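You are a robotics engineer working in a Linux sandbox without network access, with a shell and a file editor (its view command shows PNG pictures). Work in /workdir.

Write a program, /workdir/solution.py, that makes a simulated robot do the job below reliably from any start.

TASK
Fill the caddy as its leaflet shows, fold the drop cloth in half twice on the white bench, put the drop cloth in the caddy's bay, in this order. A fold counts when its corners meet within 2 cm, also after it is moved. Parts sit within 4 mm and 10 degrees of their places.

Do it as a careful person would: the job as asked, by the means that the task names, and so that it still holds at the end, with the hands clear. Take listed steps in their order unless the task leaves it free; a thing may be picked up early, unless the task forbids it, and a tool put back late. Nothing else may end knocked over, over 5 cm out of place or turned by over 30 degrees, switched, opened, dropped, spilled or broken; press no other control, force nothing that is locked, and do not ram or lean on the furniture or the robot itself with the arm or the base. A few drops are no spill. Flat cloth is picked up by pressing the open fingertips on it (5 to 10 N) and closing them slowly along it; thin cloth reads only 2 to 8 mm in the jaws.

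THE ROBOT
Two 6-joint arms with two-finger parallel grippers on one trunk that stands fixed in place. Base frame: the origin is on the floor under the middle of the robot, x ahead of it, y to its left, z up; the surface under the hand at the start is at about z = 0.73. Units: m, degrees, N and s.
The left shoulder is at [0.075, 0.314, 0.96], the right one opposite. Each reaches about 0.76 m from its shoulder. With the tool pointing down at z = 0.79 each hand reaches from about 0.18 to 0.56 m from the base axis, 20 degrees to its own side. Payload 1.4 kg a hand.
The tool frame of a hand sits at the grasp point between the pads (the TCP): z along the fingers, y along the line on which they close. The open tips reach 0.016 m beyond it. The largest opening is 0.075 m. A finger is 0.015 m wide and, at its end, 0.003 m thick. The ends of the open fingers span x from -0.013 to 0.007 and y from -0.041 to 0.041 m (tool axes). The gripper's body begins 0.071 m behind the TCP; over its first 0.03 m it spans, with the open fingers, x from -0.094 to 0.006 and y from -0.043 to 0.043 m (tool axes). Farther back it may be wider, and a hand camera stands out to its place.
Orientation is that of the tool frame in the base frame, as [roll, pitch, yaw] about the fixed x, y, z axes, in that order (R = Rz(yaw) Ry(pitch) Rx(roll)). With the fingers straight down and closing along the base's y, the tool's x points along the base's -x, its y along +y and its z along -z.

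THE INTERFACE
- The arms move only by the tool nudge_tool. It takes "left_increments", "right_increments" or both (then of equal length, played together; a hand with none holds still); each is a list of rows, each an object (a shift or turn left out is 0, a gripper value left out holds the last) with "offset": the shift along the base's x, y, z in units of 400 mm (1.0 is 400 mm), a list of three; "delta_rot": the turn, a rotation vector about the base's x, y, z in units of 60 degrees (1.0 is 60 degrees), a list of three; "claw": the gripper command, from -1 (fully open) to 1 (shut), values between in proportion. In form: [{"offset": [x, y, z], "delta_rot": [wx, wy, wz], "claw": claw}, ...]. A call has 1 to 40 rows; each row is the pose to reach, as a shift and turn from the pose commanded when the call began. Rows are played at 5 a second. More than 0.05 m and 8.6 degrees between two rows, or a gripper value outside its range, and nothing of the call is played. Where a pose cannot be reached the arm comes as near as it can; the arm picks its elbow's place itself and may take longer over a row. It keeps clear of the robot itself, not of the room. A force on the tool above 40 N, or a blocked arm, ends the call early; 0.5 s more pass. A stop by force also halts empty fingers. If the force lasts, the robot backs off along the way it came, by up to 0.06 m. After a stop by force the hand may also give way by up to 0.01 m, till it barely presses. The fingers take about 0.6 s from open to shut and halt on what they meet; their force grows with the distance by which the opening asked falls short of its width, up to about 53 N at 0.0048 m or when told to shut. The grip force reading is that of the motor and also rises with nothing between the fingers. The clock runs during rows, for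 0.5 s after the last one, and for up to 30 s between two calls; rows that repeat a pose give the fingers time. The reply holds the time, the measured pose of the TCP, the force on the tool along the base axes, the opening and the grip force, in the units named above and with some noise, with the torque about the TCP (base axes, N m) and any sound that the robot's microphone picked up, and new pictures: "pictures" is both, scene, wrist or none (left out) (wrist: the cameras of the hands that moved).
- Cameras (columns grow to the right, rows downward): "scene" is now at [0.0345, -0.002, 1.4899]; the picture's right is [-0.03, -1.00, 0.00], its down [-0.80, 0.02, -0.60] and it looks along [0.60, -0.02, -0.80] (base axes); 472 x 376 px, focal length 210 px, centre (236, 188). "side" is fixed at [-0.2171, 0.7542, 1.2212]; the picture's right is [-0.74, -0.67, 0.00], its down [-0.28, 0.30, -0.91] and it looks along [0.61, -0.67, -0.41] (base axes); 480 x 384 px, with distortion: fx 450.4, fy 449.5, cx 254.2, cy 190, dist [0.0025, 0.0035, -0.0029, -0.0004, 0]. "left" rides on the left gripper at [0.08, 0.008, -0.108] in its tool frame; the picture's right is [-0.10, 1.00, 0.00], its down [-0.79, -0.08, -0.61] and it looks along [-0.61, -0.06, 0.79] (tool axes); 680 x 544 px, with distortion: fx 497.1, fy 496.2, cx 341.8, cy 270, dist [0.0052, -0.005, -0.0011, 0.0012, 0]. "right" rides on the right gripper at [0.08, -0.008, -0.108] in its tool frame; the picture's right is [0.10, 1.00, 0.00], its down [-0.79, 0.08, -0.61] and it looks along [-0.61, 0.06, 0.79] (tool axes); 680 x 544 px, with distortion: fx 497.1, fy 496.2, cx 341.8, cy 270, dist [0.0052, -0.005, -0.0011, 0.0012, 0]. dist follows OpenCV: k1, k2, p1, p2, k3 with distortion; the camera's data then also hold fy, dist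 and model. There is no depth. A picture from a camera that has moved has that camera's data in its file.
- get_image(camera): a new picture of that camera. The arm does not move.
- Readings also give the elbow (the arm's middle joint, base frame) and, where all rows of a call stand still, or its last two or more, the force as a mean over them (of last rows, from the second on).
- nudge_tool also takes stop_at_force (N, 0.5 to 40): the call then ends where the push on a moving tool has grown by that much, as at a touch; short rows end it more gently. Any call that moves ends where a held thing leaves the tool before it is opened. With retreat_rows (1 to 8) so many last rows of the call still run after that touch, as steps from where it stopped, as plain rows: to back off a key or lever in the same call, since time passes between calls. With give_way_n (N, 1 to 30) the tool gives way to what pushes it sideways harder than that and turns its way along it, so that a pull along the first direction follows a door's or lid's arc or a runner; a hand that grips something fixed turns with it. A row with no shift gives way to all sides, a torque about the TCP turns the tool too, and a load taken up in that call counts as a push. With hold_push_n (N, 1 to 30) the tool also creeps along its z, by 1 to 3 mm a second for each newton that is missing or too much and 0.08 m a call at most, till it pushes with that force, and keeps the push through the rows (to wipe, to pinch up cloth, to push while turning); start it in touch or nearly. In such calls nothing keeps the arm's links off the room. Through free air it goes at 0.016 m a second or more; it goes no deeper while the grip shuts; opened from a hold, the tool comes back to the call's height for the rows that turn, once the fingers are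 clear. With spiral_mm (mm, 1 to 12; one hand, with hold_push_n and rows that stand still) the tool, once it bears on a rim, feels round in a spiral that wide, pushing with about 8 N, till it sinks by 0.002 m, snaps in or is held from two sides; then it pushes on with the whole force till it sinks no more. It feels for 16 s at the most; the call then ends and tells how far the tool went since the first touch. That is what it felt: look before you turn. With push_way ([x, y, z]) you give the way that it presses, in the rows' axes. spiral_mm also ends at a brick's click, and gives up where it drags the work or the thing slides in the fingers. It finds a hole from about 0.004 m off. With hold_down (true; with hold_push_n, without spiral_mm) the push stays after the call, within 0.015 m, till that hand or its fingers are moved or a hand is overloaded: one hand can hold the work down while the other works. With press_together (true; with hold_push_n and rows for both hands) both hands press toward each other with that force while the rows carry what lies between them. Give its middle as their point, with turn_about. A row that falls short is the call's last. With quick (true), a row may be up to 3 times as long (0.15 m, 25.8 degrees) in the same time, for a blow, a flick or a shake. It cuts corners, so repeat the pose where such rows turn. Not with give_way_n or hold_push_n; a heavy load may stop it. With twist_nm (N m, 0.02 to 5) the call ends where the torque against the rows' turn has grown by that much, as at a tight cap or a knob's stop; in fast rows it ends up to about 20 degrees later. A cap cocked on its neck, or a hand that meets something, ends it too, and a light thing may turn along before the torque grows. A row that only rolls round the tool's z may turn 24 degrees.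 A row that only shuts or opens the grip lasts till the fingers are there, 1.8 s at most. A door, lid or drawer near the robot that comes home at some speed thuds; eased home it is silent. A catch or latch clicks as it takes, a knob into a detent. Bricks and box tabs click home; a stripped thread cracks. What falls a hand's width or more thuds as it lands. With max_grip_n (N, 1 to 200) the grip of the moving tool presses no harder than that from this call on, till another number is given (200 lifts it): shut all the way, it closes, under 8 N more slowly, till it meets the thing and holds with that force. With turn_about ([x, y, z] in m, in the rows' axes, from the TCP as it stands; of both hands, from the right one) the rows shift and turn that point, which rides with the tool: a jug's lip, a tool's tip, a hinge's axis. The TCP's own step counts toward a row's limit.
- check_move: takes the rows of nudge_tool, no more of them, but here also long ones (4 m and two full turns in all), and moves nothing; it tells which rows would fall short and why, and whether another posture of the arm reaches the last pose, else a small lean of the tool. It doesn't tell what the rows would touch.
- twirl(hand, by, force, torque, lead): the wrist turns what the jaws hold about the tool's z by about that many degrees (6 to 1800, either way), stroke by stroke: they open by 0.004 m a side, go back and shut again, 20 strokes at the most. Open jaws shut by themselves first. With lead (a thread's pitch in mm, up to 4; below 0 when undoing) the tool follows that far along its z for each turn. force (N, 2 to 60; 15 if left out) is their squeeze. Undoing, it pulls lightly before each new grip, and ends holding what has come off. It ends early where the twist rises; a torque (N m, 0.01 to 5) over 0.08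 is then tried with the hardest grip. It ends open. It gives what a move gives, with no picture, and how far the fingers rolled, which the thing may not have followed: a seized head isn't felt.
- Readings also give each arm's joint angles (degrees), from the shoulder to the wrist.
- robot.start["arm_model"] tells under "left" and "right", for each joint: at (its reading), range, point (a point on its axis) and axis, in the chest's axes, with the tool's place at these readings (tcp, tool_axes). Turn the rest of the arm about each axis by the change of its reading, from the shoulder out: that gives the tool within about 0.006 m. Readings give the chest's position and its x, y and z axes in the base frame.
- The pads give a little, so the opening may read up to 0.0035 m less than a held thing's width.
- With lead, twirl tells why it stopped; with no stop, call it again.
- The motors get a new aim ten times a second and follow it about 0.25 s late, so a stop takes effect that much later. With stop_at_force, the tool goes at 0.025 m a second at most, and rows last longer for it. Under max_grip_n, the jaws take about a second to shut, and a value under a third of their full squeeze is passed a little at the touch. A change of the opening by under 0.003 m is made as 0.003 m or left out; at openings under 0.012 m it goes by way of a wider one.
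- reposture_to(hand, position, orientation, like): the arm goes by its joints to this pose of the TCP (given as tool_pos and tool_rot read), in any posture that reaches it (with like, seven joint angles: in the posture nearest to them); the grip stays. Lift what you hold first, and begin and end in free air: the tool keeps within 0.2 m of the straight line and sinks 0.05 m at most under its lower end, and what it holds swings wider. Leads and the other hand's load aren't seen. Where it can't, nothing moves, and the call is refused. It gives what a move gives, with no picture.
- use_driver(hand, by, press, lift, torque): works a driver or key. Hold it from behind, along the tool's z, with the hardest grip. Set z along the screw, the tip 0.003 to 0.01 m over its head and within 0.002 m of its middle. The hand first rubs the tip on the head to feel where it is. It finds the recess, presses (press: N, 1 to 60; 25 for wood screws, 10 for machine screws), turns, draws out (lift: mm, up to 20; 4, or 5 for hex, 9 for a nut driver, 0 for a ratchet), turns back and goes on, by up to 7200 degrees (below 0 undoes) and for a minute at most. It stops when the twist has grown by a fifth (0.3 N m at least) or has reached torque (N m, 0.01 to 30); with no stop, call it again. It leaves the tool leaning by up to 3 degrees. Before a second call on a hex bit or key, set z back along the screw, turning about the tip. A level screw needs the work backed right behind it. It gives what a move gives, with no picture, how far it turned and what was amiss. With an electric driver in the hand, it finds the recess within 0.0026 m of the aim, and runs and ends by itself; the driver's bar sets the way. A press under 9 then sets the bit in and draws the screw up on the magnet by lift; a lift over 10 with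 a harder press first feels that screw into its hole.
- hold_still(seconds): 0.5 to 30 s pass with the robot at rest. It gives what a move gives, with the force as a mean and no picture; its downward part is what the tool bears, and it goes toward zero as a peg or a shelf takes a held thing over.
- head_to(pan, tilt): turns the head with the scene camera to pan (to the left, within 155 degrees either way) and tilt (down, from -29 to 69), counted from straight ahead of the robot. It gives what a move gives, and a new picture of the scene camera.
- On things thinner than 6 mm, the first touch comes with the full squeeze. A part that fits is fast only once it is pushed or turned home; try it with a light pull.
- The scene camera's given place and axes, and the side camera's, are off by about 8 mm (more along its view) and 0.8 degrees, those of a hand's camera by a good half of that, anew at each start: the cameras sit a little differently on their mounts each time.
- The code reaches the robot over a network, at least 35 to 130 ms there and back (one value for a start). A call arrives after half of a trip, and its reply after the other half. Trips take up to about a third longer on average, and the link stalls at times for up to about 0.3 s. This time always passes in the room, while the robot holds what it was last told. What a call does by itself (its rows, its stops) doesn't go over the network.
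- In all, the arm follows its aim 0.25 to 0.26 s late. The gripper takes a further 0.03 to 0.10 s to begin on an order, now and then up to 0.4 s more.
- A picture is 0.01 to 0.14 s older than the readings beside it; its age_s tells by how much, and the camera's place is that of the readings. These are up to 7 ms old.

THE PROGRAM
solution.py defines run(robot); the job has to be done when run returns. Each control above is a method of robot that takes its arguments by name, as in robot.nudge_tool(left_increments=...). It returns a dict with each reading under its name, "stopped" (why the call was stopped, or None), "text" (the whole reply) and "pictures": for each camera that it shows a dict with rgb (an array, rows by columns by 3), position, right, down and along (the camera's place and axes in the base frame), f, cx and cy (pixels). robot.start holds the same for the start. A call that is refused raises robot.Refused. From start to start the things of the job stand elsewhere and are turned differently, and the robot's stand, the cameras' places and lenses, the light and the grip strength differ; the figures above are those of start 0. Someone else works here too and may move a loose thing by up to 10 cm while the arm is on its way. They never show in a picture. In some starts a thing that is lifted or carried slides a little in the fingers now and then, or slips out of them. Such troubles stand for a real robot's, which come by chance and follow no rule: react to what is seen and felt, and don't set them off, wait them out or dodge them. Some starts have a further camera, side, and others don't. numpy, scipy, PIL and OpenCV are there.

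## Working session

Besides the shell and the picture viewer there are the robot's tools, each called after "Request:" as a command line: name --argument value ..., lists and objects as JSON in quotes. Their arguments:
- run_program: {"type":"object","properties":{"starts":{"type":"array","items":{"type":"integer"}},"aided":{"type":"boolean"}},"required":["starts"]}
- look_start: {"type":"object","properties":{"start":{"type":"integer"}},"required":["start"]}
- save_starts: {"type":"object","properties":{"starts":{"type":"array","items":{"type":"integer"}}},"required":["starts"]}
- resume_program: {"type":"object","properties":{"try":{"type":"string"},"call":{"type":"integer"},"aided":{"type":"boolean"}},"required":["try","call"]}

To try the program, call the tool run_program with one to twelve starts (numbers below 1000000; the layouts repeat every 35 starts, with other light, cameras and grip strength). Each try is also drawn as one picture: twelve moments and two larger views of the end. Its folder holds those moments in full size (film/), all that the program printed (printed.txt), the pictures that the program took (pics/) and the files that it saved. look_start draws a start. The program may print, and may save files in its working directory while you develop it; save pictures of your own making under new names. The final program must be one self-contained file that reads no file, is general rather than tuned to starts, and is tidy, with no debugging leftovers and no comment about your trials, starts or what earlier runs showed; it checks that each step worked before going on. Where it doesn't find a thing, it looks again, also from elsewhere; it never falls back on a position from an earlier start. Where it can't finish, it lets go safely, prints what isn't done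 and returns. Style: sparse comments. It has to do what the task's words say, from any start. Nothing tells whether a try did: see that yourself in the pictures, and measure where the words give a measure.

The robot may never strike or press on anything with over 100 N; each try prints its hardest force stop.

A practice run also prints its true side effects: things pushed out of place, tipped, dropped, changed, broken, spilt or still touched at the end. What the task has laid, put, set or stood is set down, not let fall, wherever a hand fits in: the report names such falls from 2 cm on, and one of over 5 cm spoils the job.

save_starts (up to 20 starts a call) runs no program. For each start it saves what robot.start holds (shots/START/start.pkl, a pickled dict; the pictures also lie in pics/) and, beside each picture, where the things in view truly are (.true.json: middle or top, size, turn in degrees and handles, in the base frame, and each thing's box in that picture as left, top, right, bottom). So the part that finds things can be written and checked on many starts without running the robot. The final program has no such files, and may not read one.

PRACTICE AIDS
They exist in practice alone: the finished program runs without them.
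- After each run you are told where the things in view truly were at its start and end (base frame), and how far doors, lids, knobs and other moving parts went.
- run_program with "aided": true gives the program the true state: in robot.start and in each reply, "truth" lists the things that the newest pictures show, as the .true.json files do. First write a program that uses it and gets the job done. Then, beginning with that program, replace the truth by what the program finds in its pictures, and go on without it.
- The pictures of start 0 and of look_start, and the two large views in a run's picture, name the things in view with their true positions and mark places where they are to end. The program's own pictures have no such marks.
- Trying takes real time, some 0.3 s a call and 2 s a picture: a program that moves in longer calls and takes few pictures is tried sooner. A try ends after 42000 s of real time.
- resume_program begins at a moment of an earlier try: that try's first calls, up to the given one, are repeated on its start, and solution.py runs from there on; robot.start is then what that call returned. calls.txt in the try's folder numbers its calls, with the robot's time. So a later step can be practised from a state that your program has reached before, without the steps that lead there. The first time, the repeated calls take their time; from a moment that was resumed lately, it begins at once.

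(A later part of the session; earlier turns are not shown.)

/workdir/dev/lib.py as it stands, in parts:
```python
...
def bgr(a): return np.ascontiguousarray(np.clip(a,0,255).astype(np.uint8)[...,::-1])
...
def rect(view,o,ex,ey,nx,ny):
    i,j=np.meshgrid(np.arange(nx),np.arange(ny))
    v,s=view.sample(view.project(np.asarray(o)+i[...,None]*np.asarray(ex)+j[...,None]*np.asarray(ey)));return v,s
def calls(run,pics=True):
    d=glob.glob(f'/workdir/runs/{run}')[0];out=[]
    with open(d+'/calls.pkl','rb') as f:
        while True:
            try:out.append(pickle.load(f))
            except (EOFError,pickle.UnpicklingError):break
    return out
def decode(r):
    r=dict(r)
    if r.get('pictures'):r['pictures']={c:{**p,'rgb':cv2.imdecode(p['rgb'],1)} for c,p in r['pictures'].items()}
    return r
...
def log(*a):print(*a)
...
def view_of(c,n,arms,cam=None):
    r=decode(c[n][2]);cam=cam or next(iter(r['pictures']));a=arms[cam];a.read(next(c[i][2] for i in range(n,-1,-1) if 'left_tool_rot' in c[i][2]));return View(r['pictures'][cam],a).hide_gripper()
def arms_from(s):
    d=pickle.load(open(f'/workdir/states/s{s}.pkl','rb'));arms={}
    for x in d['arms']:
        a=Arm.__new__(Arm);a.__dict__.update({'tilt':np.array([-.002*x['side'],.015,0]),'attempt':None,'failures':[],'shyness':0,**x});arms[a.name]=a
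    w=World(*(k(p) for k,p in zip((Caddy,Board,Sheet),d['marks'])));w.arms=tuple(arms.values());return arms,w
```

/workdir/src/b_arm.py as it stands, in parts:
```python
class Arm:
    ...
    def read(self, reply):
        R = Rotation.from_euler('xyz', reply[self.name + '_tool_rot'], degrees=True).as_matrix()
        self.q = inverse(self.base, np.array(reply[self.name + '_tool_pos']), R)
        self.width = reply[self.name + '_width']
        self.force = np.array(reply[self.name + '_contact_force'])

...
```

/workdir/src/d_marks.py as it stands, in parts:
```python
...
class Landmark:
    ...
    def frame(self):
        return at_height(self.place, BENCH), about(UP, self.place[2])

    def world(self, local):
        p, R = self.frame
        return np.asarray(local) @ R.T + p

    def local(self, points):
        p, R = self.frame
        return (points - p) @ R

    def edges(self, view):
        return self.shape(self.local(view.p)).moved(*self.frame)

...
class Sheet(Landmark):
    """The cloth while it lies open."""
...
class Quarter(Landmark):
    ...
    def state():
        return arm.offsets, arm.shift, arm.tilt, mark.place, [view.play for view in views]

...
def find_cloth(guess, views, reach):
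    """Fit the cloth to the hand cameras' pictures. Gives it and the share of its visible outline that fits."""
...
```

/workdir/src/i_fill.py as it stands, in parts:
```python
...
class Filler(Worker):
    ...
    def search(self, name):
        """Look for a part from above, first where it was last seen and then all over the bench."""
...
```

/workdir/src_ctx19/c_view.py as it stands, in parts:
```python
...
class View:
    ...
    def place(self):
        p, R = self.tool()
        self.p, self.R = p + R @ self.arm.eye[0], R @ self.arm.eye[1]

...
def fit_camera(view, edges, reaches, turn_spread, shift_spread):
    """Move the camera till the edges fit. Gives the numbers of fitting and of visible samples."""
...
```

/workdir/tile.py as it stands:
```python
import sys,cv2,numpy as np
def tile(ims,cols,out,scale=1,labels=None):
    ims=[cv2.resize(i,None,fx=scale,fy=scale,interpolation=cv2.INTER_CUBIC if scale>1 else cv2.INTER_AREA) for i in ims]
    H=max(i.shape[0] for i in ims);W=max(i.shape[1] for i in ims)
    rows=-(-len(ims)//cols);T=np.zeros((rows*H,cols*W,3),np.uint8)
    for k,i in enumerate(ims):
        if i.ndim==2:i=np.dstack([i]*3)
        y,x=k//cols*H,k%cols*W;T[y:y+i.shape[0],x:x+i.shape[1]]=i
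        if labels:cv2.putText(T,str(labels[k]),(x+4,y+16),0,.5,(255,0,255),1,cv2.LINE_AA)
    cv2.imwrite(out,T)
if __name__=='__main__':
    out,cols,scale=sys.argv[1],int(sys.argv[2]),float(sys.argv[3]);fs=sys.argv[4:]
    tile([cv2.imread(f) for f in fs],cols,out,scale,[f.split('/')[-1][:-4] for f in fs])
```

View /tmp/s.png

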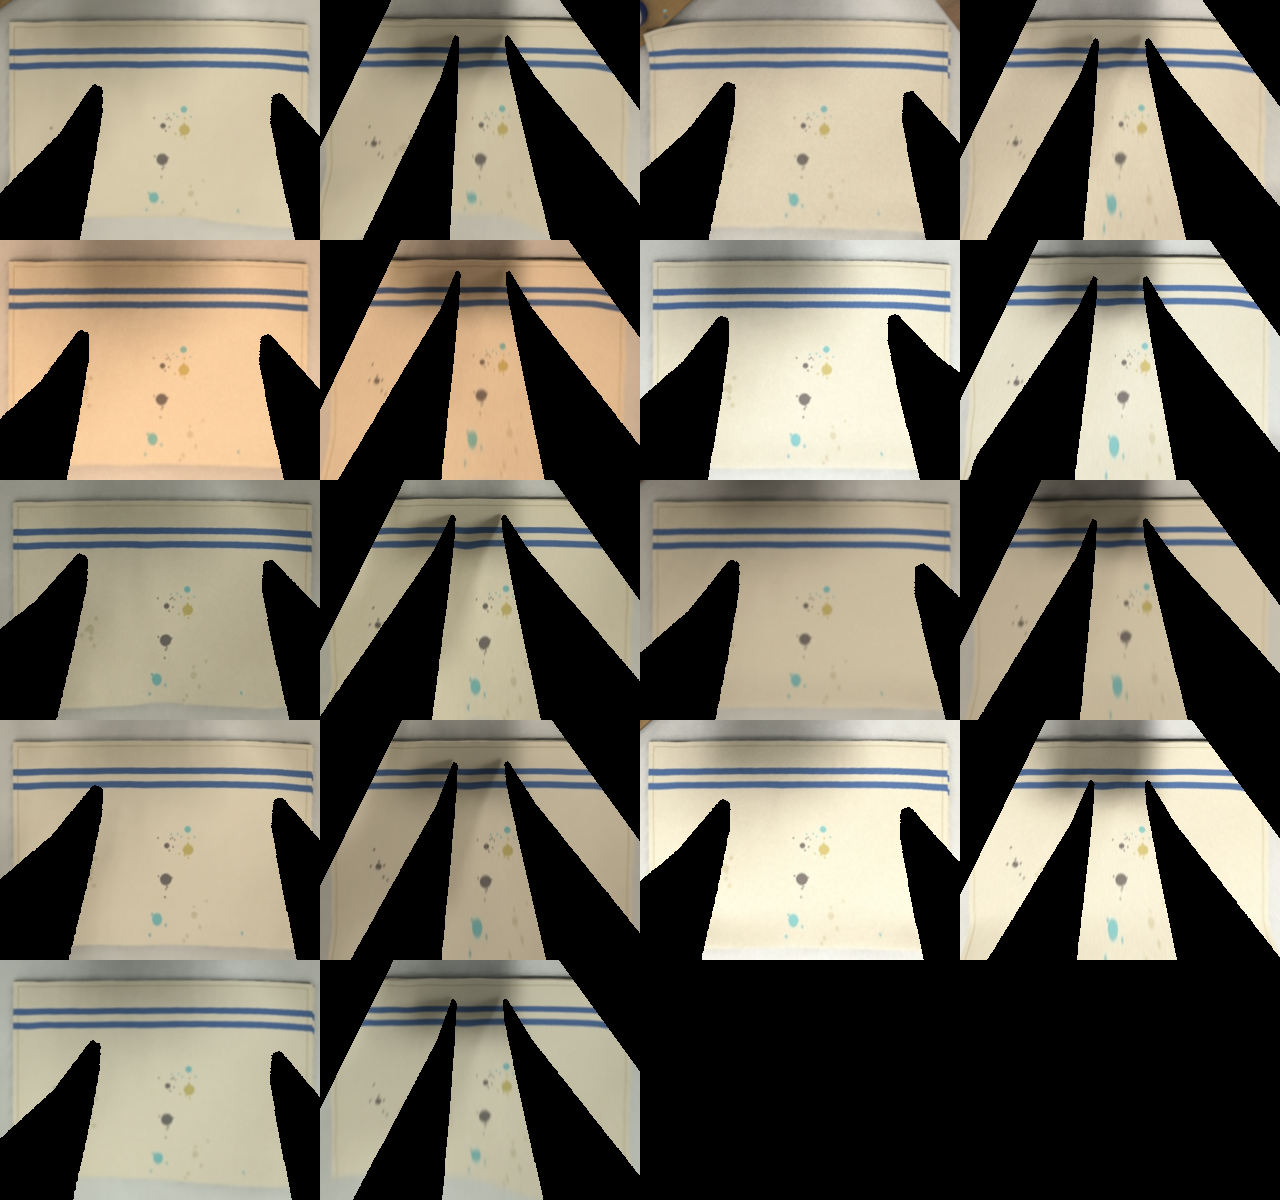

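```bash
cd /workdir; cat dev/tpics.py | cut -c1-220; grep -n "" runs/027_start5/log.txt | cut -c1-150 | head -50; python - <<'EOF'
exec(open('/workdir/dev/lib.py').read())
for s in (5,7,15):
    C=calls(f'030_start{s}')
    out=[]
    for i,c in enumerate(C):
        t=c[2].get('truth') or []
        if isinstance(t,dict):t=t.get('things',[])
        for x in t:
            if x['name']=='drop cloth': out.append((i,x.get('top_z')));last=x
    print(s,out)
print(last)
EOF
```

```text
# tpics.py run cam tag1,tag2 starts.. : wrist pictures at the first log lines with these tags
exec(open('/workdir/dev/lib.py').read())
import re
run,cam,tags=sys.argv[1],sys.argv[2],sys.argv[3].split(',');ims=[]
x0,y0,x1,y1=[int(x) for x in os.environ.get('CROP','140,80,540,340').split(',')];W=int(os.environ.get('W',400))
for s in sys.argv[4:]:
    C=calls(f'{run}_start{s}');L=open(f'/workdir/runs/{run}_start{s}/log.txt').read().split(os.environ.get('AFTER','>> FOLD1'))[-1 if 'LAST' in os.environ else 1]
    for tag in tags:
        m=re.search(r'(\d+) '+tag,L)
        if not m: ims.append(np.zeros((int(W*(y1-y0)/(x1-x0)),W,3),np.uint8));continue
        i=int(m.group(1))
        while cam not in (C[i][2].get('pictures') or {}): i+=int(os.environ.get('STEP',-1))
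        im=cv2.imdecode(C[i][2]['pictures'][cam]['rgb'],1)[...,::-1][y0:y1,x0:x1];im=cv2.resize(im,(W,int(W*(y1-y0)/(x1-x0))),interpolation=cv2.INTER_AREA).astype(float)
        if 'RAW' not in os.environ: g=im.mean(2);lo,hi=np.percentile(g[g>70],[3,99.5]);im=(im-lo)/(hi-lo)*200+45
        im=im.clip(0,255).astype(np.uint8).copy();cv2.putText(im,f'{s} {i}',(4,16),0,.6,(0,0,255),2);ims.append(im)
n=int(os.environ.get('N',4));ims+=[ims[0]*0]*(-len(ims)%n);cv2.imwrite('/tmp/s.png',np.vstack([np.hstack(ims[i:i+n]) for i in range(0,len(ims),n)]))
1:   GAPS 0.000 0/0 | 0/0
2:7 over left p [0.457  0.2556 0.7522] pitch 15.0 F [-0.2  0.4  1.9] w 0.0419 g 0.0 stop None
3:7 over right p [ 0.4543 -0.0125  0.7507] pitch 15.0 F [ 4.7  2.5 -1.6] w 0.0419 g 0.0 stop None
4:   goal [array([0.4585, 0.2555, 0.7467]), array([ 0.4548, -0.0124,  0.7467])] [0.042, 0.042]
5:8 touched left p [0.4577 0.2553 0.7477] pitch 15.0 F [-2.5  0.8  5.4] w 0.0419 g 0.1 stop None
6:8 touched right p [ 0.4514 -0.0148  0.7461] pitch 14.6 F [-1.2 -0.9  5.1] w 0.0419 g 0.0 stop None
7:9 pressed left p [0.4571 0.2561 0.747 ] pitch 14.9 F [-1.1  0.4  9.2] w 0.0419 g 0.0 stop None
8:9 pressed right p [ 0.4514 -0.0159  0.7451] pitch 14.5 F [ 4.8  3.4 11.3] w 0.0419 g 0.5 stop None
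9:10 closed left p [0.4642 0.2555 0.7471] pitch 15.0 F [ 0.8 -0.3  7.9] w 0.0023 g 52.4 stop None
10:10 closed right p [ 0.4518 -0.0166  0.7449] pitch 14.4 F [-0.1  0.3 10.3] w 0.0023 g 43.4 stop None
11:11 eased left p [0.4656 0.2553 0.7486] pitch 15.0 F [-1.8  0.9  0.7] w 0.0023 g 51.8 stop None
12:11 eased right p [ 0.453  -0.0164  0.7468] pitch 14.5 F [-2.4 -2.7  1.2] w 0.0023 g 43.2 stop None
13:   GAPS 0.001 2/4 15/15 11/8 5/38 | 0/3 0/1 0/0 0/0
14:12 arc 4 left p [0.4654 0.2536 0.9523] pitch 11.2 F [-1.1  1.9 -2.5] w 0.0023 g 52.1 stop None
15:12 arc 4 right p [ 0.453  -0.0168  0.9553] pitch 16.7 F [-8.7 -5.1 -3.8] w 0.0023 g 43.4 stop None
16:   CLOTH arc 13 t 27 [[0.442, 0.275, 0.753], [0.445, -0.022, 0.757], [0.447, -0.022, 0.757], [0.451, 0.273, 0.752]] 0.955 0.06
17:14 arc 7 left p [0.4126 0.2421 0.9557] pitch 6.1 F [ 5.1 -1.3  1.8] w 0.0023 g 51.7 stop None
18:14 arc 7 right p [0.1999 0.0748 0.951 ] pitch 15.0 F [-0.8 -5.  -1.5] w 0.0023 g 43.8 stop None
19:   CLOTH arc 15 t 32 [[0.415, 0.264, 0.76], [0.184, 0.078, 0.752], [0.185, 0.076, 0.752], [0.414, 0.26, 0.759]] 0.957 0.07
20:16 arc 9 left p [0.4398 0.2101 0.9126] pitch 3.7 F [-6.   2.2 -1.5] w 0.0023 g 51.9 stop None
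21:16 arc 9 right p [0.2258 0.0439 0.9092] pitch 14.6 F [ 0.6  7.3 -0.3] w 0.0023 g 43.5 stop None
22:   CLOTH arc 17 t 34 [[0.423, 0.255, 0.731], [0.187, 0.074, 0.731], [0.189, 0.067, 0.731], [0.425, 0.25, 0.731]] 0.914 0.13
23:18 arc 13 left p [0.5652 0.0642 0.7611] pitch 8.1 F [-4.3  3.4  1.5] w 0.0023 g 52.2 stop None
24:18 arc 13 right p [ 0.3588 -0.1102  0.7514] pitch 37.3 F [-5.8 -0.5  1.6] w 0.0023 g 43.2 stop None
25:   CLOTH arc 19 t 39 [[0.464, 0.224, 0.733], [0.226, 0.045, 0.734], [0.227, 0.042, 0.732], [0.466, 0.219, 0.731]] 0.761 0.5
26:   CLOTH FOLD1 23 t 42 [[0.464, 0.224, 0.733], [0.226, 0.045, 0.734], [0.227, 0.042, 0.732], [0.465, 0.219, 0.731]] 0.742 0.52
27:   >> FOLD1 [[-4,3],[-3,1]]
28:   GAPS 0.000 0/0
29:30 pressed left p [0.3661 0.1136 0.7475] pitch 12.3 F [-1.   0.4 12.3] w 0.0650 g 0.0 stop None
30:31 closed left p [0.3652 0.1136 0.7474] pitch 12.0 F [-1.1  0.7 12.7] w 0.0307 g 0.1 stop None
31:34 risen left p [0.3645 0.1141 0.754 ] pitch 11.9 F [-0.5  1.2  2. ] w 0.0310 g 0.0 stop None
32:   CLOTH tent 35 t 62 [[0.438, 0.221, 0.733], [0.23, 0.061, 0.734], [0.231, 0.058, 0.732], [0.441, 0.217, 0.731]] 0.749 0.49
33:37 shut left p [0.3667 0.1128 0.7529] pitch 12.4 F [-0.7  0.7  4.2] w 0.0063 g 9.5 stop None
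34:   CLOTH pinched 38 t 69 [[0.419, 0.22, 0.732], [0.241, 0.085, 0.733], [0.229, 0.059, 0.733], [0.426, 0.215, 0.731]] 0.748 0.46
35:39 lifted left p [0.3751 0.1088 0.7888] pitch 13.7 F [-0.9  0.7 -3.7] w 0.0059 g 8.4 stop None
36:   >> TRIAL 0 o 65 d 34 h 8 lean 12 err 0 off [1,0,1] jam 31 stops 0 risen [0,-1,8] tent [23,13][20,13] w 6.3 up 5.9 shut [38,36][34,12] lat [2,1]
37:   CLOTH free 43 t 75 [[0.421, 0.224, 0.733], [0.244, 0.087, 0.733], [0.224, 0.056, 0.734], [0.427, 0.218, 0.731]] 0.755 0.47
38:   GAPS 0.000 0/0
39:48 pressed left p [0.3959 0.1643 0.7472] pitch 11.8 F [-1.5  0.1 13.1] w 0.0568 g 0.0 stop None
40:49 closed left p [0.3978 0.1661 0.7467] pitch 11.7 F [-2.5  0.6 13. ] w 0.0287 g 1.5 stop None
41:51 risen left p [0.3976 0.1639 0.7566] pitch 12.2 F [ 5.2 -1.6 -2.2] w 0.0284 g 0.0 stop None
42:   CLOTH tent 52 t 85 [[0.418, 0.224, 0.733], [0.242, 0.085, 0.733], [0.223, 0.055, 0.734], [0.425, 0.219, 0.731]] 0.75 0.47
43:54 shut left p [0.3926 0.1654 0.7565] pitch 11.5 F [ 3.8 -1.4 -0.6] w 0.0026 g 47.5 stop None
44:   CLOTH pinched 55 t 89 [[0.409, 0.22, 0.733], [0.242, 0.085, 0.733], [0.223, 0.055, 0.734], [0.415, 0.212, 0.731]] 0.75 0.46
45:56 lifted left p [0.3931 0.1649 0.7855] pitch 11.2 F [ 0.4  0.2 -4.3] w 0.0026 g 47.0 stop None
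46:   >> TRIAL 1 o 57 d 27 h 11 lean 12 err 0 off [-1,0,1] jam 29 stops 0 risen [1,1,10] tent [2,-3][1,-1] w 2.6 up 2.6 shut [12,-3][13,-1] lat [-1,35
47:   CLOTH free 60 t 95 [[0.413, 0.226, 0.732], [0.241, 0.085, 0.733], [0.222, 0.054, 0.734], [0.417, 0.217, 0.731]] 0.751 0.47
48:   GAPS 0.000 0/0
49:65 pressed left p [0.2906 0.0774 0.7473] pitch 11.9 F [ 0.7 -0.1 11.4] w 0.0644 g 0.1 stop None
50:66 closed left p [0.2906 0.0776 0.7472] pitch 11.9 F [-0.2 -0.7 12.9] w 0.0294 g 0.7 stop None
5 [(0, 0.741), (1, 0.741), (2, 0.741), (3, 0.741), (4, 0.741), (5, 0.741), (6, 0.741), (7, 0.741), (8, 0.741), (9, 0.741), (10, 0.741), (11, 0.747), (12, 0.747), (13, 0.751), (14, 0.751), (15, 0.955), (16, 0.955), (17, 0.957), (18, 0.913), (19, 0.761), (20, 0.761), (21, 0.758), (22, 0.743), (23, 0.743), (24, 0.743), (25, 0.743), (26, 0.743), (27, 0.743), (28, 0.743), (29, 0.743), (30, 0.743), (31, 0.74), (32, 0.741), (33, 0.749), (34, 0.748), (35, 0.749), (36, 0.749), (37, 0.753), (38, 0.753), (39, 0.754), (40, 0.754), (41, 0.754), (42, 0.754), (43, 0.754), (44, 0.754), (45, 0.754), (46, 0.754), (47, 0.756), (48, 0.756), (49, 0.757), (50, 0.757), (51, 0.896), (52, 0.896), (53, 0.906), (54, 0.863), (55, 0.762), (56, 0.762), (57, 0.764), (58, 0.757), (59, 0.757), (60, 0.757), (61, 0.847), (62, 0.848), (63, 0.848), (64, 0.847), (65, 0.847), (66, 0.847), (67, 0.847), (68, 0.847), (69, 0.847), (70, 0.795), (71, 0.795), (72, 0.796), (73, 0.796), (74, 1.009), (75, 1.009), (76, 0.968), (77, 0.776), (78, 0.776), (79, 0.776), (80, 0.776), (81, 0.776), (82, 0.776), (83, 0.776), (84, 0.776), (85, 0.776), (86, 1.052), (87, 1.052), (88, 0.965), (89, 0.788), (90, 0.788), (91, 0.783), (92, 0.784), (93, 0.784), (94, 0.784), (95, 0.784)]
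7 [(0, 0.75), (1, 0.75), (2, 0.75), (3, 0.75), (4, 0.75), (5, 0.75), (6, 0.75), (7, 0.75), (8, 0.75), (9, 0.75), (10, 0.75), (11, 0.75), (12, 0.75), (13, 0.75), (14, 0.75), (15, 0.954), (16, 0.954), (17, 0.956), (18, 0.912), (19, 0.756), (20, 0.756), (21, 0.748), (22, 0.746), (23, 0.746), (24, 0.746), (25, 0.746), (26, 0.746), (27, 0.746), (28, 0.746), (29, 0.746), (30, 0.746), (31, 0.746), (32, 0.749), (33, 0.749), (34, 0.757), (35, 0.757), (36, 0.757), (37, 0.757), (38, 0.757), (39, 0.757), (40, 0.757), (41, 0.757), (42, 0.758), (43, 0.758), (44, 0.759), (45, 0.759), (46, 0.899), (47, 0.899), (48, 0.9), (49, 0.861), (50, 0.764), (51, 0.764), (52, 0.757), (53, 0.754), (54, 0.754), (55, 0.754), (56, 0.856), (57, 0.854), (58, 0.854), (59, 0.854), (60, 0.854), (61, 0.854), (62, 0.854), (63, 0.854), (64, 0.854), (65, 0.79), (66, 0.795), (67, 0.795), (68, 0.795), (69, 1.011), (70, 1.011), (71, 0.957), (72, 0.764), (73, 0.764), (74, 0.764), (75, 0.764), (76, 0.764), (77, 0.764), (78, 0.764), (79, 0.764), (80, 0.764), (81, 1.05), (82, 1.05), (83, 0.96), (84, 0.788), (85, 0.788), (86, 0.788), (87, 0.788), (88, 0.788), (89, 0.788), (90, 0.788)]
15 [(0, 0.741), (1, 0.741), (2, 0.741), (3, 0.741), (4, 0.741), (5, 0.741), (6, 0.741), (7, 0.741), (8, 0.741), (9, 0.741), (10, 0.741), (11, 0.747), (12, 0.747), (13, 0.75), (14, 0.75), (15, 0.954), (16, 0.954), (17, 0.956), (18, 0.916), (19, 0.762), (20, 0.762), (21, 0.76), (22, 0.742), (23, 0.742), (24, 0.742), (25, 0.742), (26, 0.742), (27, 0.742), (28, 0.742), (29, 0.742), (30, 0.742), (31, 0.741), (32, 0.741), (33, 0.747), (34, 0.747), (35, 0.756), (36, 0.756), (37, 0.756), (38, 0.756), (39, 0.756), (40, 0.756), (41, 0.756), (42, 0.756), (43, 0.756), (44, 0.757), (45, 0.757), (46, 0.757), (47, 0.757), (48, 0.757), (49, 0.894), (50,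 0.894), (51, 0.895), (52, 0.86), (53, 0.774), (54, 0.774), (55, 0.772), (56, 0.773), (57, 0.773), (58, 0.773), (59, 0.856), (60, 0.854), (61, 0.853), (62, 0.852), (63, 0.852), (64, 0.852), (65, 0.851), (66, 0.851), (67, 0.851), (68, 0.851), (69, 0.851), (70, 0.851), (71, 0.85), (72, 0.85), (73, 0.85), (74, 0.85), (75, 0.85), (76, 0.85), (77, 0.849), (78, 0.849), (79, 0.849), (80, 0.849), (81, 0.792), (82, 0.794), (83, 0.794), (84, 0.794), (85, 1.017), (86, 1.017), (87, 0.972), (88, 0.771), (89, 0.771), (90, 0.76), (91, 0.76), (92, 0.76), (93, 0.766), (94, 0.766), (95, 0.766), (96, 0.766), (97, 1.058), (98, 1.058), (99, 0.976), (100, 0.792), (101, 0.792), (102, 0.792), (103, 0.792), (104, 0.792), (105, 0.792), (106, 0.792)]
{'name': 'drop cloth', 'centre': [0.396, -0.332, 0.748], 'corners': [[0.355, -0.228, 0.742], [0.304, -0.402, 0.744], [0.441, -0.454, 0.753], [0.492, -0.319, 0.782]], 'top_z': 0.792, 'own_corners': [[0.282, -0.286, 0.737], [0.28, -0.293, 0.737], [0.317, -0.378, 0.737], [0.359, -0.343, 0.737]], 'lies_open': 0.29}
```

```bash
cd /workdir; N=3 W=450 CROP=170,90,510,330 python dev/tpics.py 027 left closed,risen,shut 5 7 12
```

```text
(no output)
```

View /tmp/s.png

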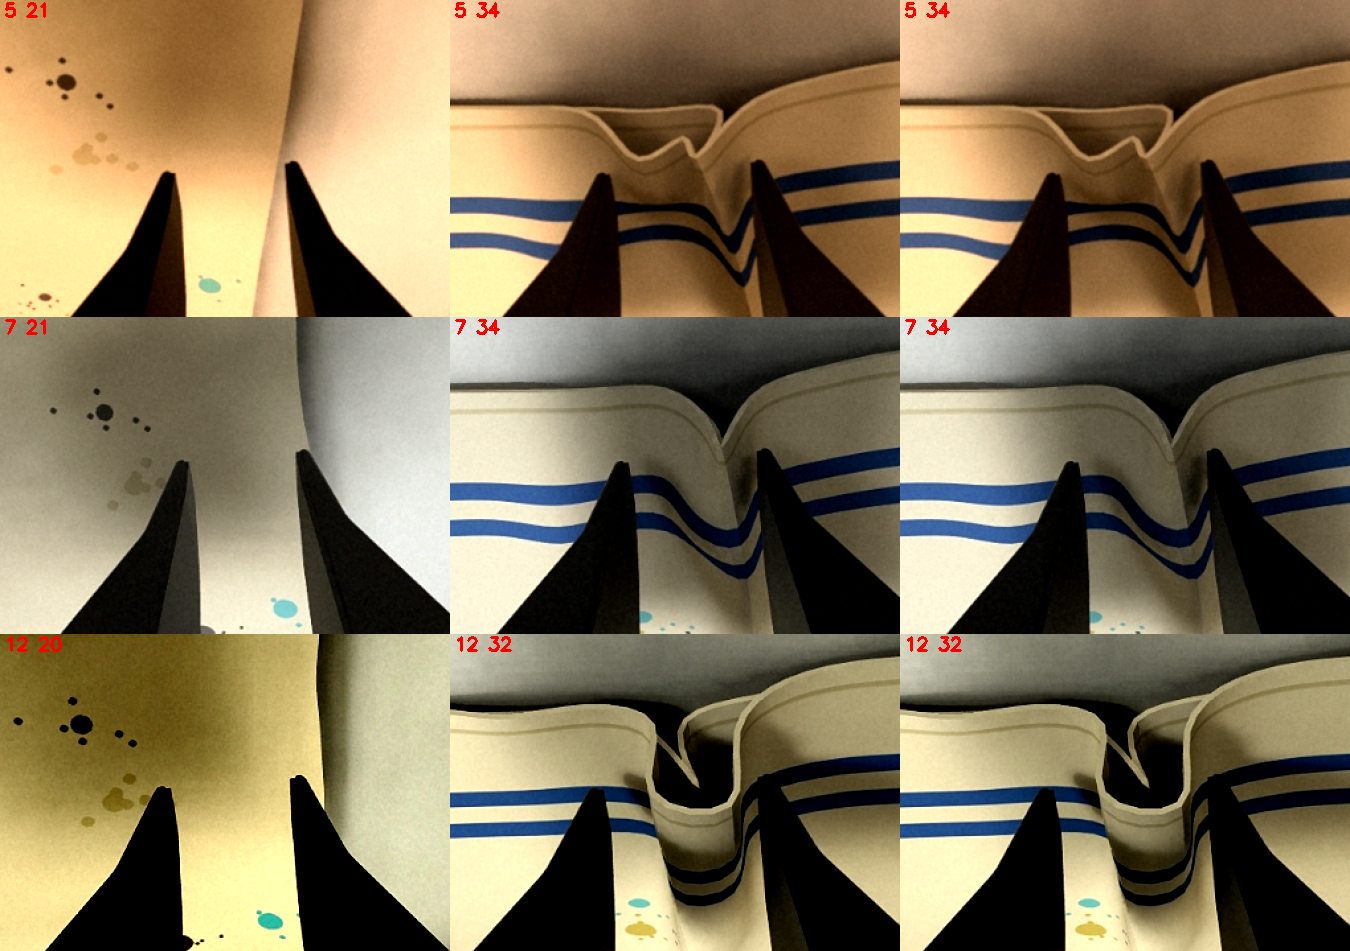

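```bash
cd /workdir; for s in 2 8; do sed -n 1,16p runs/030_start$s/log.txt | cut -c1-200; done; cat > /tmp/a.py <<'EOF'
exec(open('/workdir/dev/lib.py').read())
rows=[]
for s in (2,8):
    C=calls(f'030_start{s}');ims=[]
    for i in range(3,26):
        for c,p in (decode(C[i][2]).get('pictures') or {}).items():
            im=cv2.resize(bgr(p['rgb']),(340,272),interpolation=cv2.INTER_AREA);cv2.putText(im,f'{s} {i} {c}',(4,16),0,.5,(0,0,255),2);ims.append(im)
    ims=(ims+[ims[0]*0]*8)[:8];rows+=[np.hstack(ims[:4]),np.hstack(ims[4:])]
cv2.imwrite('/tmp/s.png',np.vstack(rows))
EOF
OMP_NUM_THREADS=1 python /tmp/a.py
```

```text
   GAPS 0.000  0/2 | 0/2
   >> 3 t13 located Sheet [0.4483 0.0349 0.02  ] share 0.89 [[2.4,1.7],[0.6,1.1],[-2.4,-2.1],[1.4,-5.5]] 
   GAPS 0.000  0/0 | 0/0
   8 t19 over ['[0.3,-0.8,7.5]', '[-1.2,0.6,8.2]']
10 pressed left p [0.4415 0.1706 0.7475] pitch 14.6 F [ 0.  -0.4  8.8] w 0.0420 g 0.0 stop None
10 pressed right p [ 0.449  -0.0991  0.7452] pitch 15.2 F [-1.1 -0.6 10. ] w 0.0420 g 0.1 stop None
12 eased left p [0.4437 0.1703 0.748 ] pitch 14.5 F [-1.8  0.   1.1] w 0.0022 g 56.8 stop None
12 eased right p [ 0.4519 -0.099   0.7479] pitch 15.3 F [-4.2 -0.6  1. ] w 0.0022 g 57.2 stop None
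   >> 13 t27 pinched w [2.2,2.2] moved [[33,10],[17,7],[-20,0],[-31,7]]
   GAPS 0.001  2/5 10/13 9/10 2/48 | 0/0 0/0 0/0 0/0
   >> 15 t34 carried 3 w [2.2,2.2] 304 [[-6,153,11],[2,-144,-5],[2,-151,-4],[2,142,-2]] z 26
   >> 19 t46 carried 12 w [2.2,2.2] 312 [[128,90,0],[-117,-80,1],[-121,-98,1],[110,88,-1]] z 1
   GAPS 0.000  0/0
   >> 24 t59 located Half [ 0.3653  0.0808 -0.9681] share 0.83 [[4.8,0.2],[6.6,-3.9],[18.4,-16.7],[-3.1,-15.0]] 
   GAPS SITE 0.355 -0.015 -15 cost 0.62
   GAPS 0.000  0/0
   GAPS 0.000  0/0 | 1/4
   >> 3 t13 located Sheet [0.4459 0.0451 0.086 ] share 0.79 [[-0.8,-0.6],[-4.6,-0.9],[-6.6,-5.3],[-3.2,-10.0]] 
   GAPS 0.000  0/0 | 0/0
   8 t20 over ['[-0.9,-0.5,7.6]', '[-0.3,-0.2,7.8]']
10 pressed left p [0.4317 0.1772 0.7464] pitch 15.0 F [-0.8  1.   9.3] w 0.0421 g 0.0 stop None
10 pressed right p [ 0.456  -0.0869  0.7471] pitch 15.2 F [0.9 0.1 9.1] w 0.0421 g 0.1 stop None
12 eased left p [0.4318 0.1775 0.7476] pitch 14.9 F [-0.6  0.4  0.6] w 0.0023 g 49.1 stop None
12 eased right p [ 0.4542 -0.0881  0.7489] pitch 15.0 F [-2.  -1.8  1.7] w 0.0018 g 41.6 stop None
   >> 13 t29 pinched w [2.3,1.8] moved [[18,-1],[19,-5],[-16,-5],[-20,4]]
   GAPS 0.001  2/5 11/13 8/8 2/42 | 0/1 0/1 0/5 2/12
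   >> 15 t34 carried 3 w [2.3,1.8] 323 [[-21,160,-4],[15,-135,-13],[12,-160,21],[-6,134,-4]] z 11
   >> 19 t46 carried 12 w [2.3,1.6] 329 [[126,104,3],[-119,-65,-2],[-113,-122,0],[105,82,-2]] z 1
   GAPS 0.000  0/0
   >> 24 t59 located Half [ 0.3579  0.1225 -0.9752] share 0.88 [[3.6,-1.3],[6.6,-4.5],[57.2,-31.4],[10.1,-31.0]] 
   GAPS SITE 0.340 -0.045 -7 cost 0.96
   GAPS 0.000  0/3
```

View /tmp/s.png

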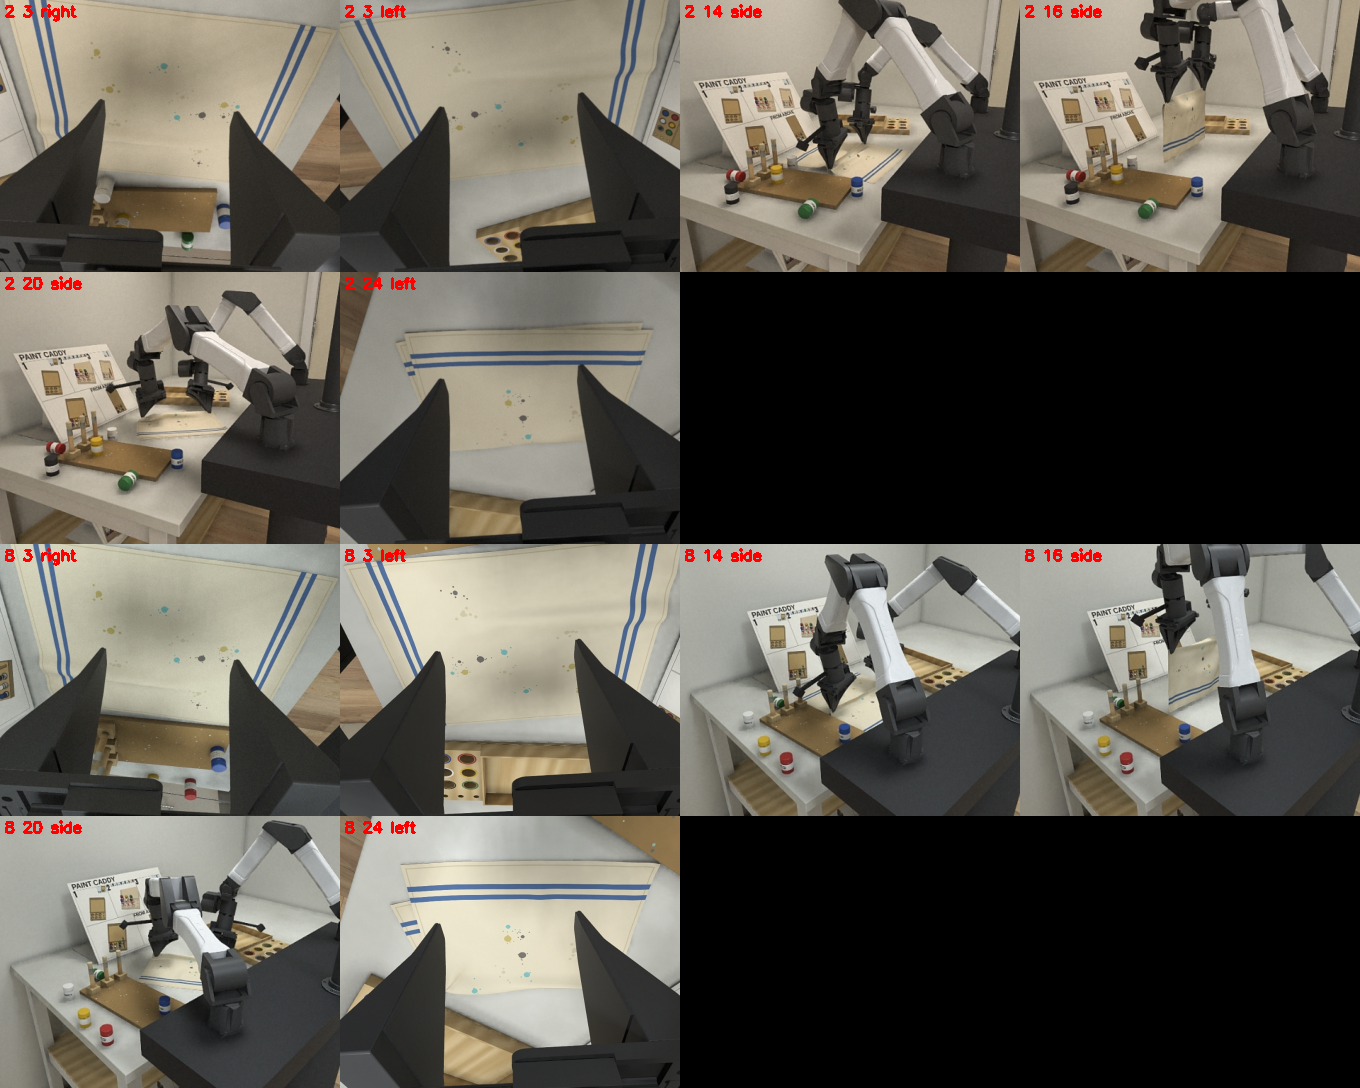

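```bash
cd /workdir
sed -n 125,193p src/c_view.py; cat > /tmp/a.py <<'EOF'
exec(open('/workdir/dev/lib.py').read())
import re
acc=np.zeros((620,820,3));cnt=np.zeros((620,820,1));keep={}
for s in (1,2,3,5,7,8,12,13,15,16,19):
    C=calls(f'030_start{s}');L=open(f'runs/030_start{s}/log.txt').read();arms,w=arms_from(s)
    m=re.search(r'>> (\d+) t\d+ located Sheet \[(.*?)\]',L);n=int(m[1]);sheet=Sheet([float(x) for x in m[2].split()])
    for cam in ('left','right'):
        v=view_of(C,n,arms,cam);own,sh=find_cloth(sheet,[v],.012)
        p0=v.p.copy()
        r=fit_camera(v,own.edges(v),(5,3,2,2),0.01,0.01)
        print(s,cam,'own',(1000*sheet.local(own.world([0,.135*arms[cam].side,0]))[:2]-[0,135*arms[cam].side]).round(1),'%.2f'%np.degrees(own.place[2]-sheet.place[2]),r,(1000*(v.p-p0)).round(1))
        im,seen=rect(v,own.world([-.205,.155,.0015]),.0005*own.frame[1][:,0],-.0005*own.frame[1][:,1],820,620)
        bg=cv2.medianBlur(im.clip(0,255).astype(np.uint8),61).astype(float)
        seen&=cv2.erode(seen.astype(np.uint8),np.ones((15,15)))>0
        rel=im/np.maximum(bg,1);keep[s,cam]=(rel.astype(np.float16),seen)
        acc+=rel*seen[...,None];cnt+=seen[...,None]
mean=acc/np.maximum(cnt,1);pickle.dump((mean,keep),open('/tmp/print.pkl','wb'))
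im=bgr(cv2.resize(mean*[225,210,175],None,fx=1.6,fy=1.6))
for x in range(-200,201,50): cv2.putText(im,str(x),(int((x+205)*3.2)-12,12),0,.45,(0,0,255),1)
for y in range(-150,151,50): cv2.putText(im,str(y),(0,int((155-y)*3.2)+4),0,.45,(0,0,255),1)
cv2.imwrite('/tmp/s.png',im)
EOF
OMP_NUM_THREADS=1 python /tmp/a.py
```

```text
        a, b, c = slope[i, k - 1], slope[i, k], slope[i, k + 1]
        offset = s[k] + 0.25 * np.clip((a - c) / np.minimum(a - 2 * b + c, -1e-6), -2, 2)
        visible = seen[:, seen.shape[1] // 2]
        found = visible & peaks[i, k - 1] & (b > np.maximum(0.1 * size[:, 0], 2.5)) & seen[i, k] & seen[i, k + 4]
        return uv + normal * offset[:, None], normal, found, visible

    def misfit(self, points, pixels, normal):
        """Distances from matched edges in pixels, and their gradients by the points."""
        c = (points - self.p) @ self.R
        scaled = normal * self.focal / c[:, 2:]
        gradient = np.c_[scaled, -(scaled * c[:, :2]).sum(1) / c[:, 2]] @ self.R.T
        return ((self.project(points) - pixels) * normal).sum(1), gradient

    def contrast(self, uv, normal, steps, gap):
        """How well each colour step shows between two points gap pixels to either side; 0 where hidden."""
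        if gap not in self.blurs:
            self.blurs[gap] = cv2.GaussianBlur(self.image, (0, 0), gap / 2).round().astype(np.uint8)
        (a, left), (b, right) = (self.sample(uv + side * gap * normal, self.blurs[gap]) for side in (-1, 1))
        weights = (steps / (0.5 * (steps ** 2).sum(-1, keepdims=True))).astype(np.float32)
        return np.clip(np.einsum('...c,...c', b - a.astype(np.float32), weights), -0.5, 1) * (left & right)

    def support(self, edges, shifts, gap):
        """How many samples of the contour show when it is shifted in space."""
        return self.contrast(self.project(edges.points + shifts[:, None]), self.normals(edges)[1], edges.steps, gap).sum(1)


def grid(reach, step):
    """Level offsets on a square grid."""
    x = np.arange(-int(reach / step), int(reach / step) + 1) * step
    return np.stack([*np.meshgrid(x, x), np.zeros((len(x), len(x)))], -1).reshape(-1, 3)


def twist_jacobian(points, gradient, centre):
    """Derivatives by a turn about centre and by a shift of the points."""
    return np.c_[np.cross(points - centre, gradient), gradient]


def robust_step(residual, jacobian, scale, state, spread):
    """One Gauss-Newton step with Cauchy weights and a Gaussian prior round zero."""
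    weight = 1 / (1 + (residual / scale) ** 2) / (2 * scale) ** 2
    normal = jacobian.T @ (jacobian * weight[:, None]) + np.diag(1 / spread ** 2)
    return -np.linalg.solve(normal, jacobian.T @ (weight * residual) + state / spread ** 2)


def fit_camera(view, edges, reaches, turn_spread, shift_spread):
    """Move the camera till the edges fit. Gives the numbers of fitting and of visible samples."""
    state, spread = np.zeros(6), np.repeat([turn_spread, shift_spread], 3)
    for reach in reaches:
        pixels, normal, found, visible = view.match(edges, reach)
        for _ in range(3):
            residual, gradient = view.misfit(edges.points[found], pixels[found], normal[found])
            step = robust_step(residual, -twist_jacobian(edges.points[found], gradient, view.p), reach / 4, state, spread)
            state += step
            view.R, view.p = turn(step[:3]) @ view.R, view.p + step[3:]
    return (np.abs(residual) < 1).sum(), visible.sum()


def calibrate_eye(arm, pictures):
    """Find the hand camera's mount from the outline of the open fingers."""
    view = View(pictures[0])
    view.image = np.sort([View(picture).image for picture in pictures], 0)[-2]
    view.p, view.R = arm.eye
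    parts = []
    for side, outline in zip((1, -1), finger_outlines(arm.width)):
        parts += [Edges.line(a, b, count, [50 * side] * 3) for a, b, count in zip(outline, outline[1:], (14, 8, 3, 4, 8, 12))]
    fitting, visible = fit_camera(view, Edges.join(parts), (30, 20, 12, 8, 5, 3, 2, 2), 0.007, 0.005)
    if fitting > 0.6 * visible:
        arm.eye = view.p, view.R
    return fitting > 0.6 * visible
1 left own [0.5 1.2] -0.75 (np.int64(99), np.int64(151)) [ 0.4  1.9 -0.8]
1 right own [1.4 0.2] 0.01 (np.int64(98), np.int64(129)) [2.3 2.2 2.5]
2 left own [0.5 2.1] -0.87 (np.int64(94), np.int64(124)) [-2.7 -1.6 -0.5]
2 right own [ 0.1 -0.3] -0.15 (np.int64(95), np.int64(134)) [1.9 1.5 1. ]
3 left own [0.5 2. ] -0.19 (np.int64(94), np.int64(125)) [-0.9 -2.6  0.4]
3 right own [0.3 0. ] 0.22 (np.int64(103), np.int64(137)) [-1.5  1.   1.6]
5 left own [1.1 1.4] -0.44 (np.int64(97), np.int64(137)) [-3.1  2.9 -1.9]
5 right own [ 0.4 -0.1] 0.56 (np.int64(96), np.int64(120)) [-3.3  0.5  1.5]
7 left own [-0.4 -1.1] 0.51 (np.int64(84), np.int64(127)) [-0.5  2.5  0.6]
7 right own [0.4 1.7] 0.55 (np.int64(97), np.int64(134)) [ 2.1  2.1 -0.3]
8 left own [-1.1 -0.8] -1.08 (np.int64(93), np.int64(124)) [-1.5 -2.3  0.9]
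8 right own [-0.3 -1.1] -0.78 (np.int64(106), np.int64(139)) [1.3 1.9 1.4]
12 left own [-2.  -0.9] -0.70 (np.int64(83), np.int64(123)) [-1.9 -3.   1.3]
12 right own [ 0.  -0.6] -0.42 (np.int64(97), np.int64(125)) [0.3 2.3 2. ]
13 left own [0.6 1.1] -0.14 (np.int64(88), np.int64(127)) [-0.9 -2.9  2. ]
13 right own [0.7 0.2] 0.56 (np.int64(96), np.int64(124)) [-2.9  2.1  1.7]
15 left own [0.4 1.9] -0.34 (np.int64(92), np.int64(134)) [-1.8 -3.4  1. ]
15 right own [ 0.4 -2.3] 0.18 (np.int64(89), np.int64(109)) [-2.8  1.4  0.2]
16 left own [-1.5  0.4] -1.18 (np.int64(93), np.int64(127)) [-4.2 -4.6  1.2]
16 right own [ 0.8 -0.5] -0.37 (np.int64(104), np.int64(131)) [1.4 3.8 4.1]
19 left own [0.2 0.5] -0.16 (np.int64(100), np.int64(137)) [-1.6 -1.9 -0.1]
19 right own [ 0.1 -5.5] 0.15 (np.int64(101), np.int64(124)) [-5.7 -0.1  0.6]
```

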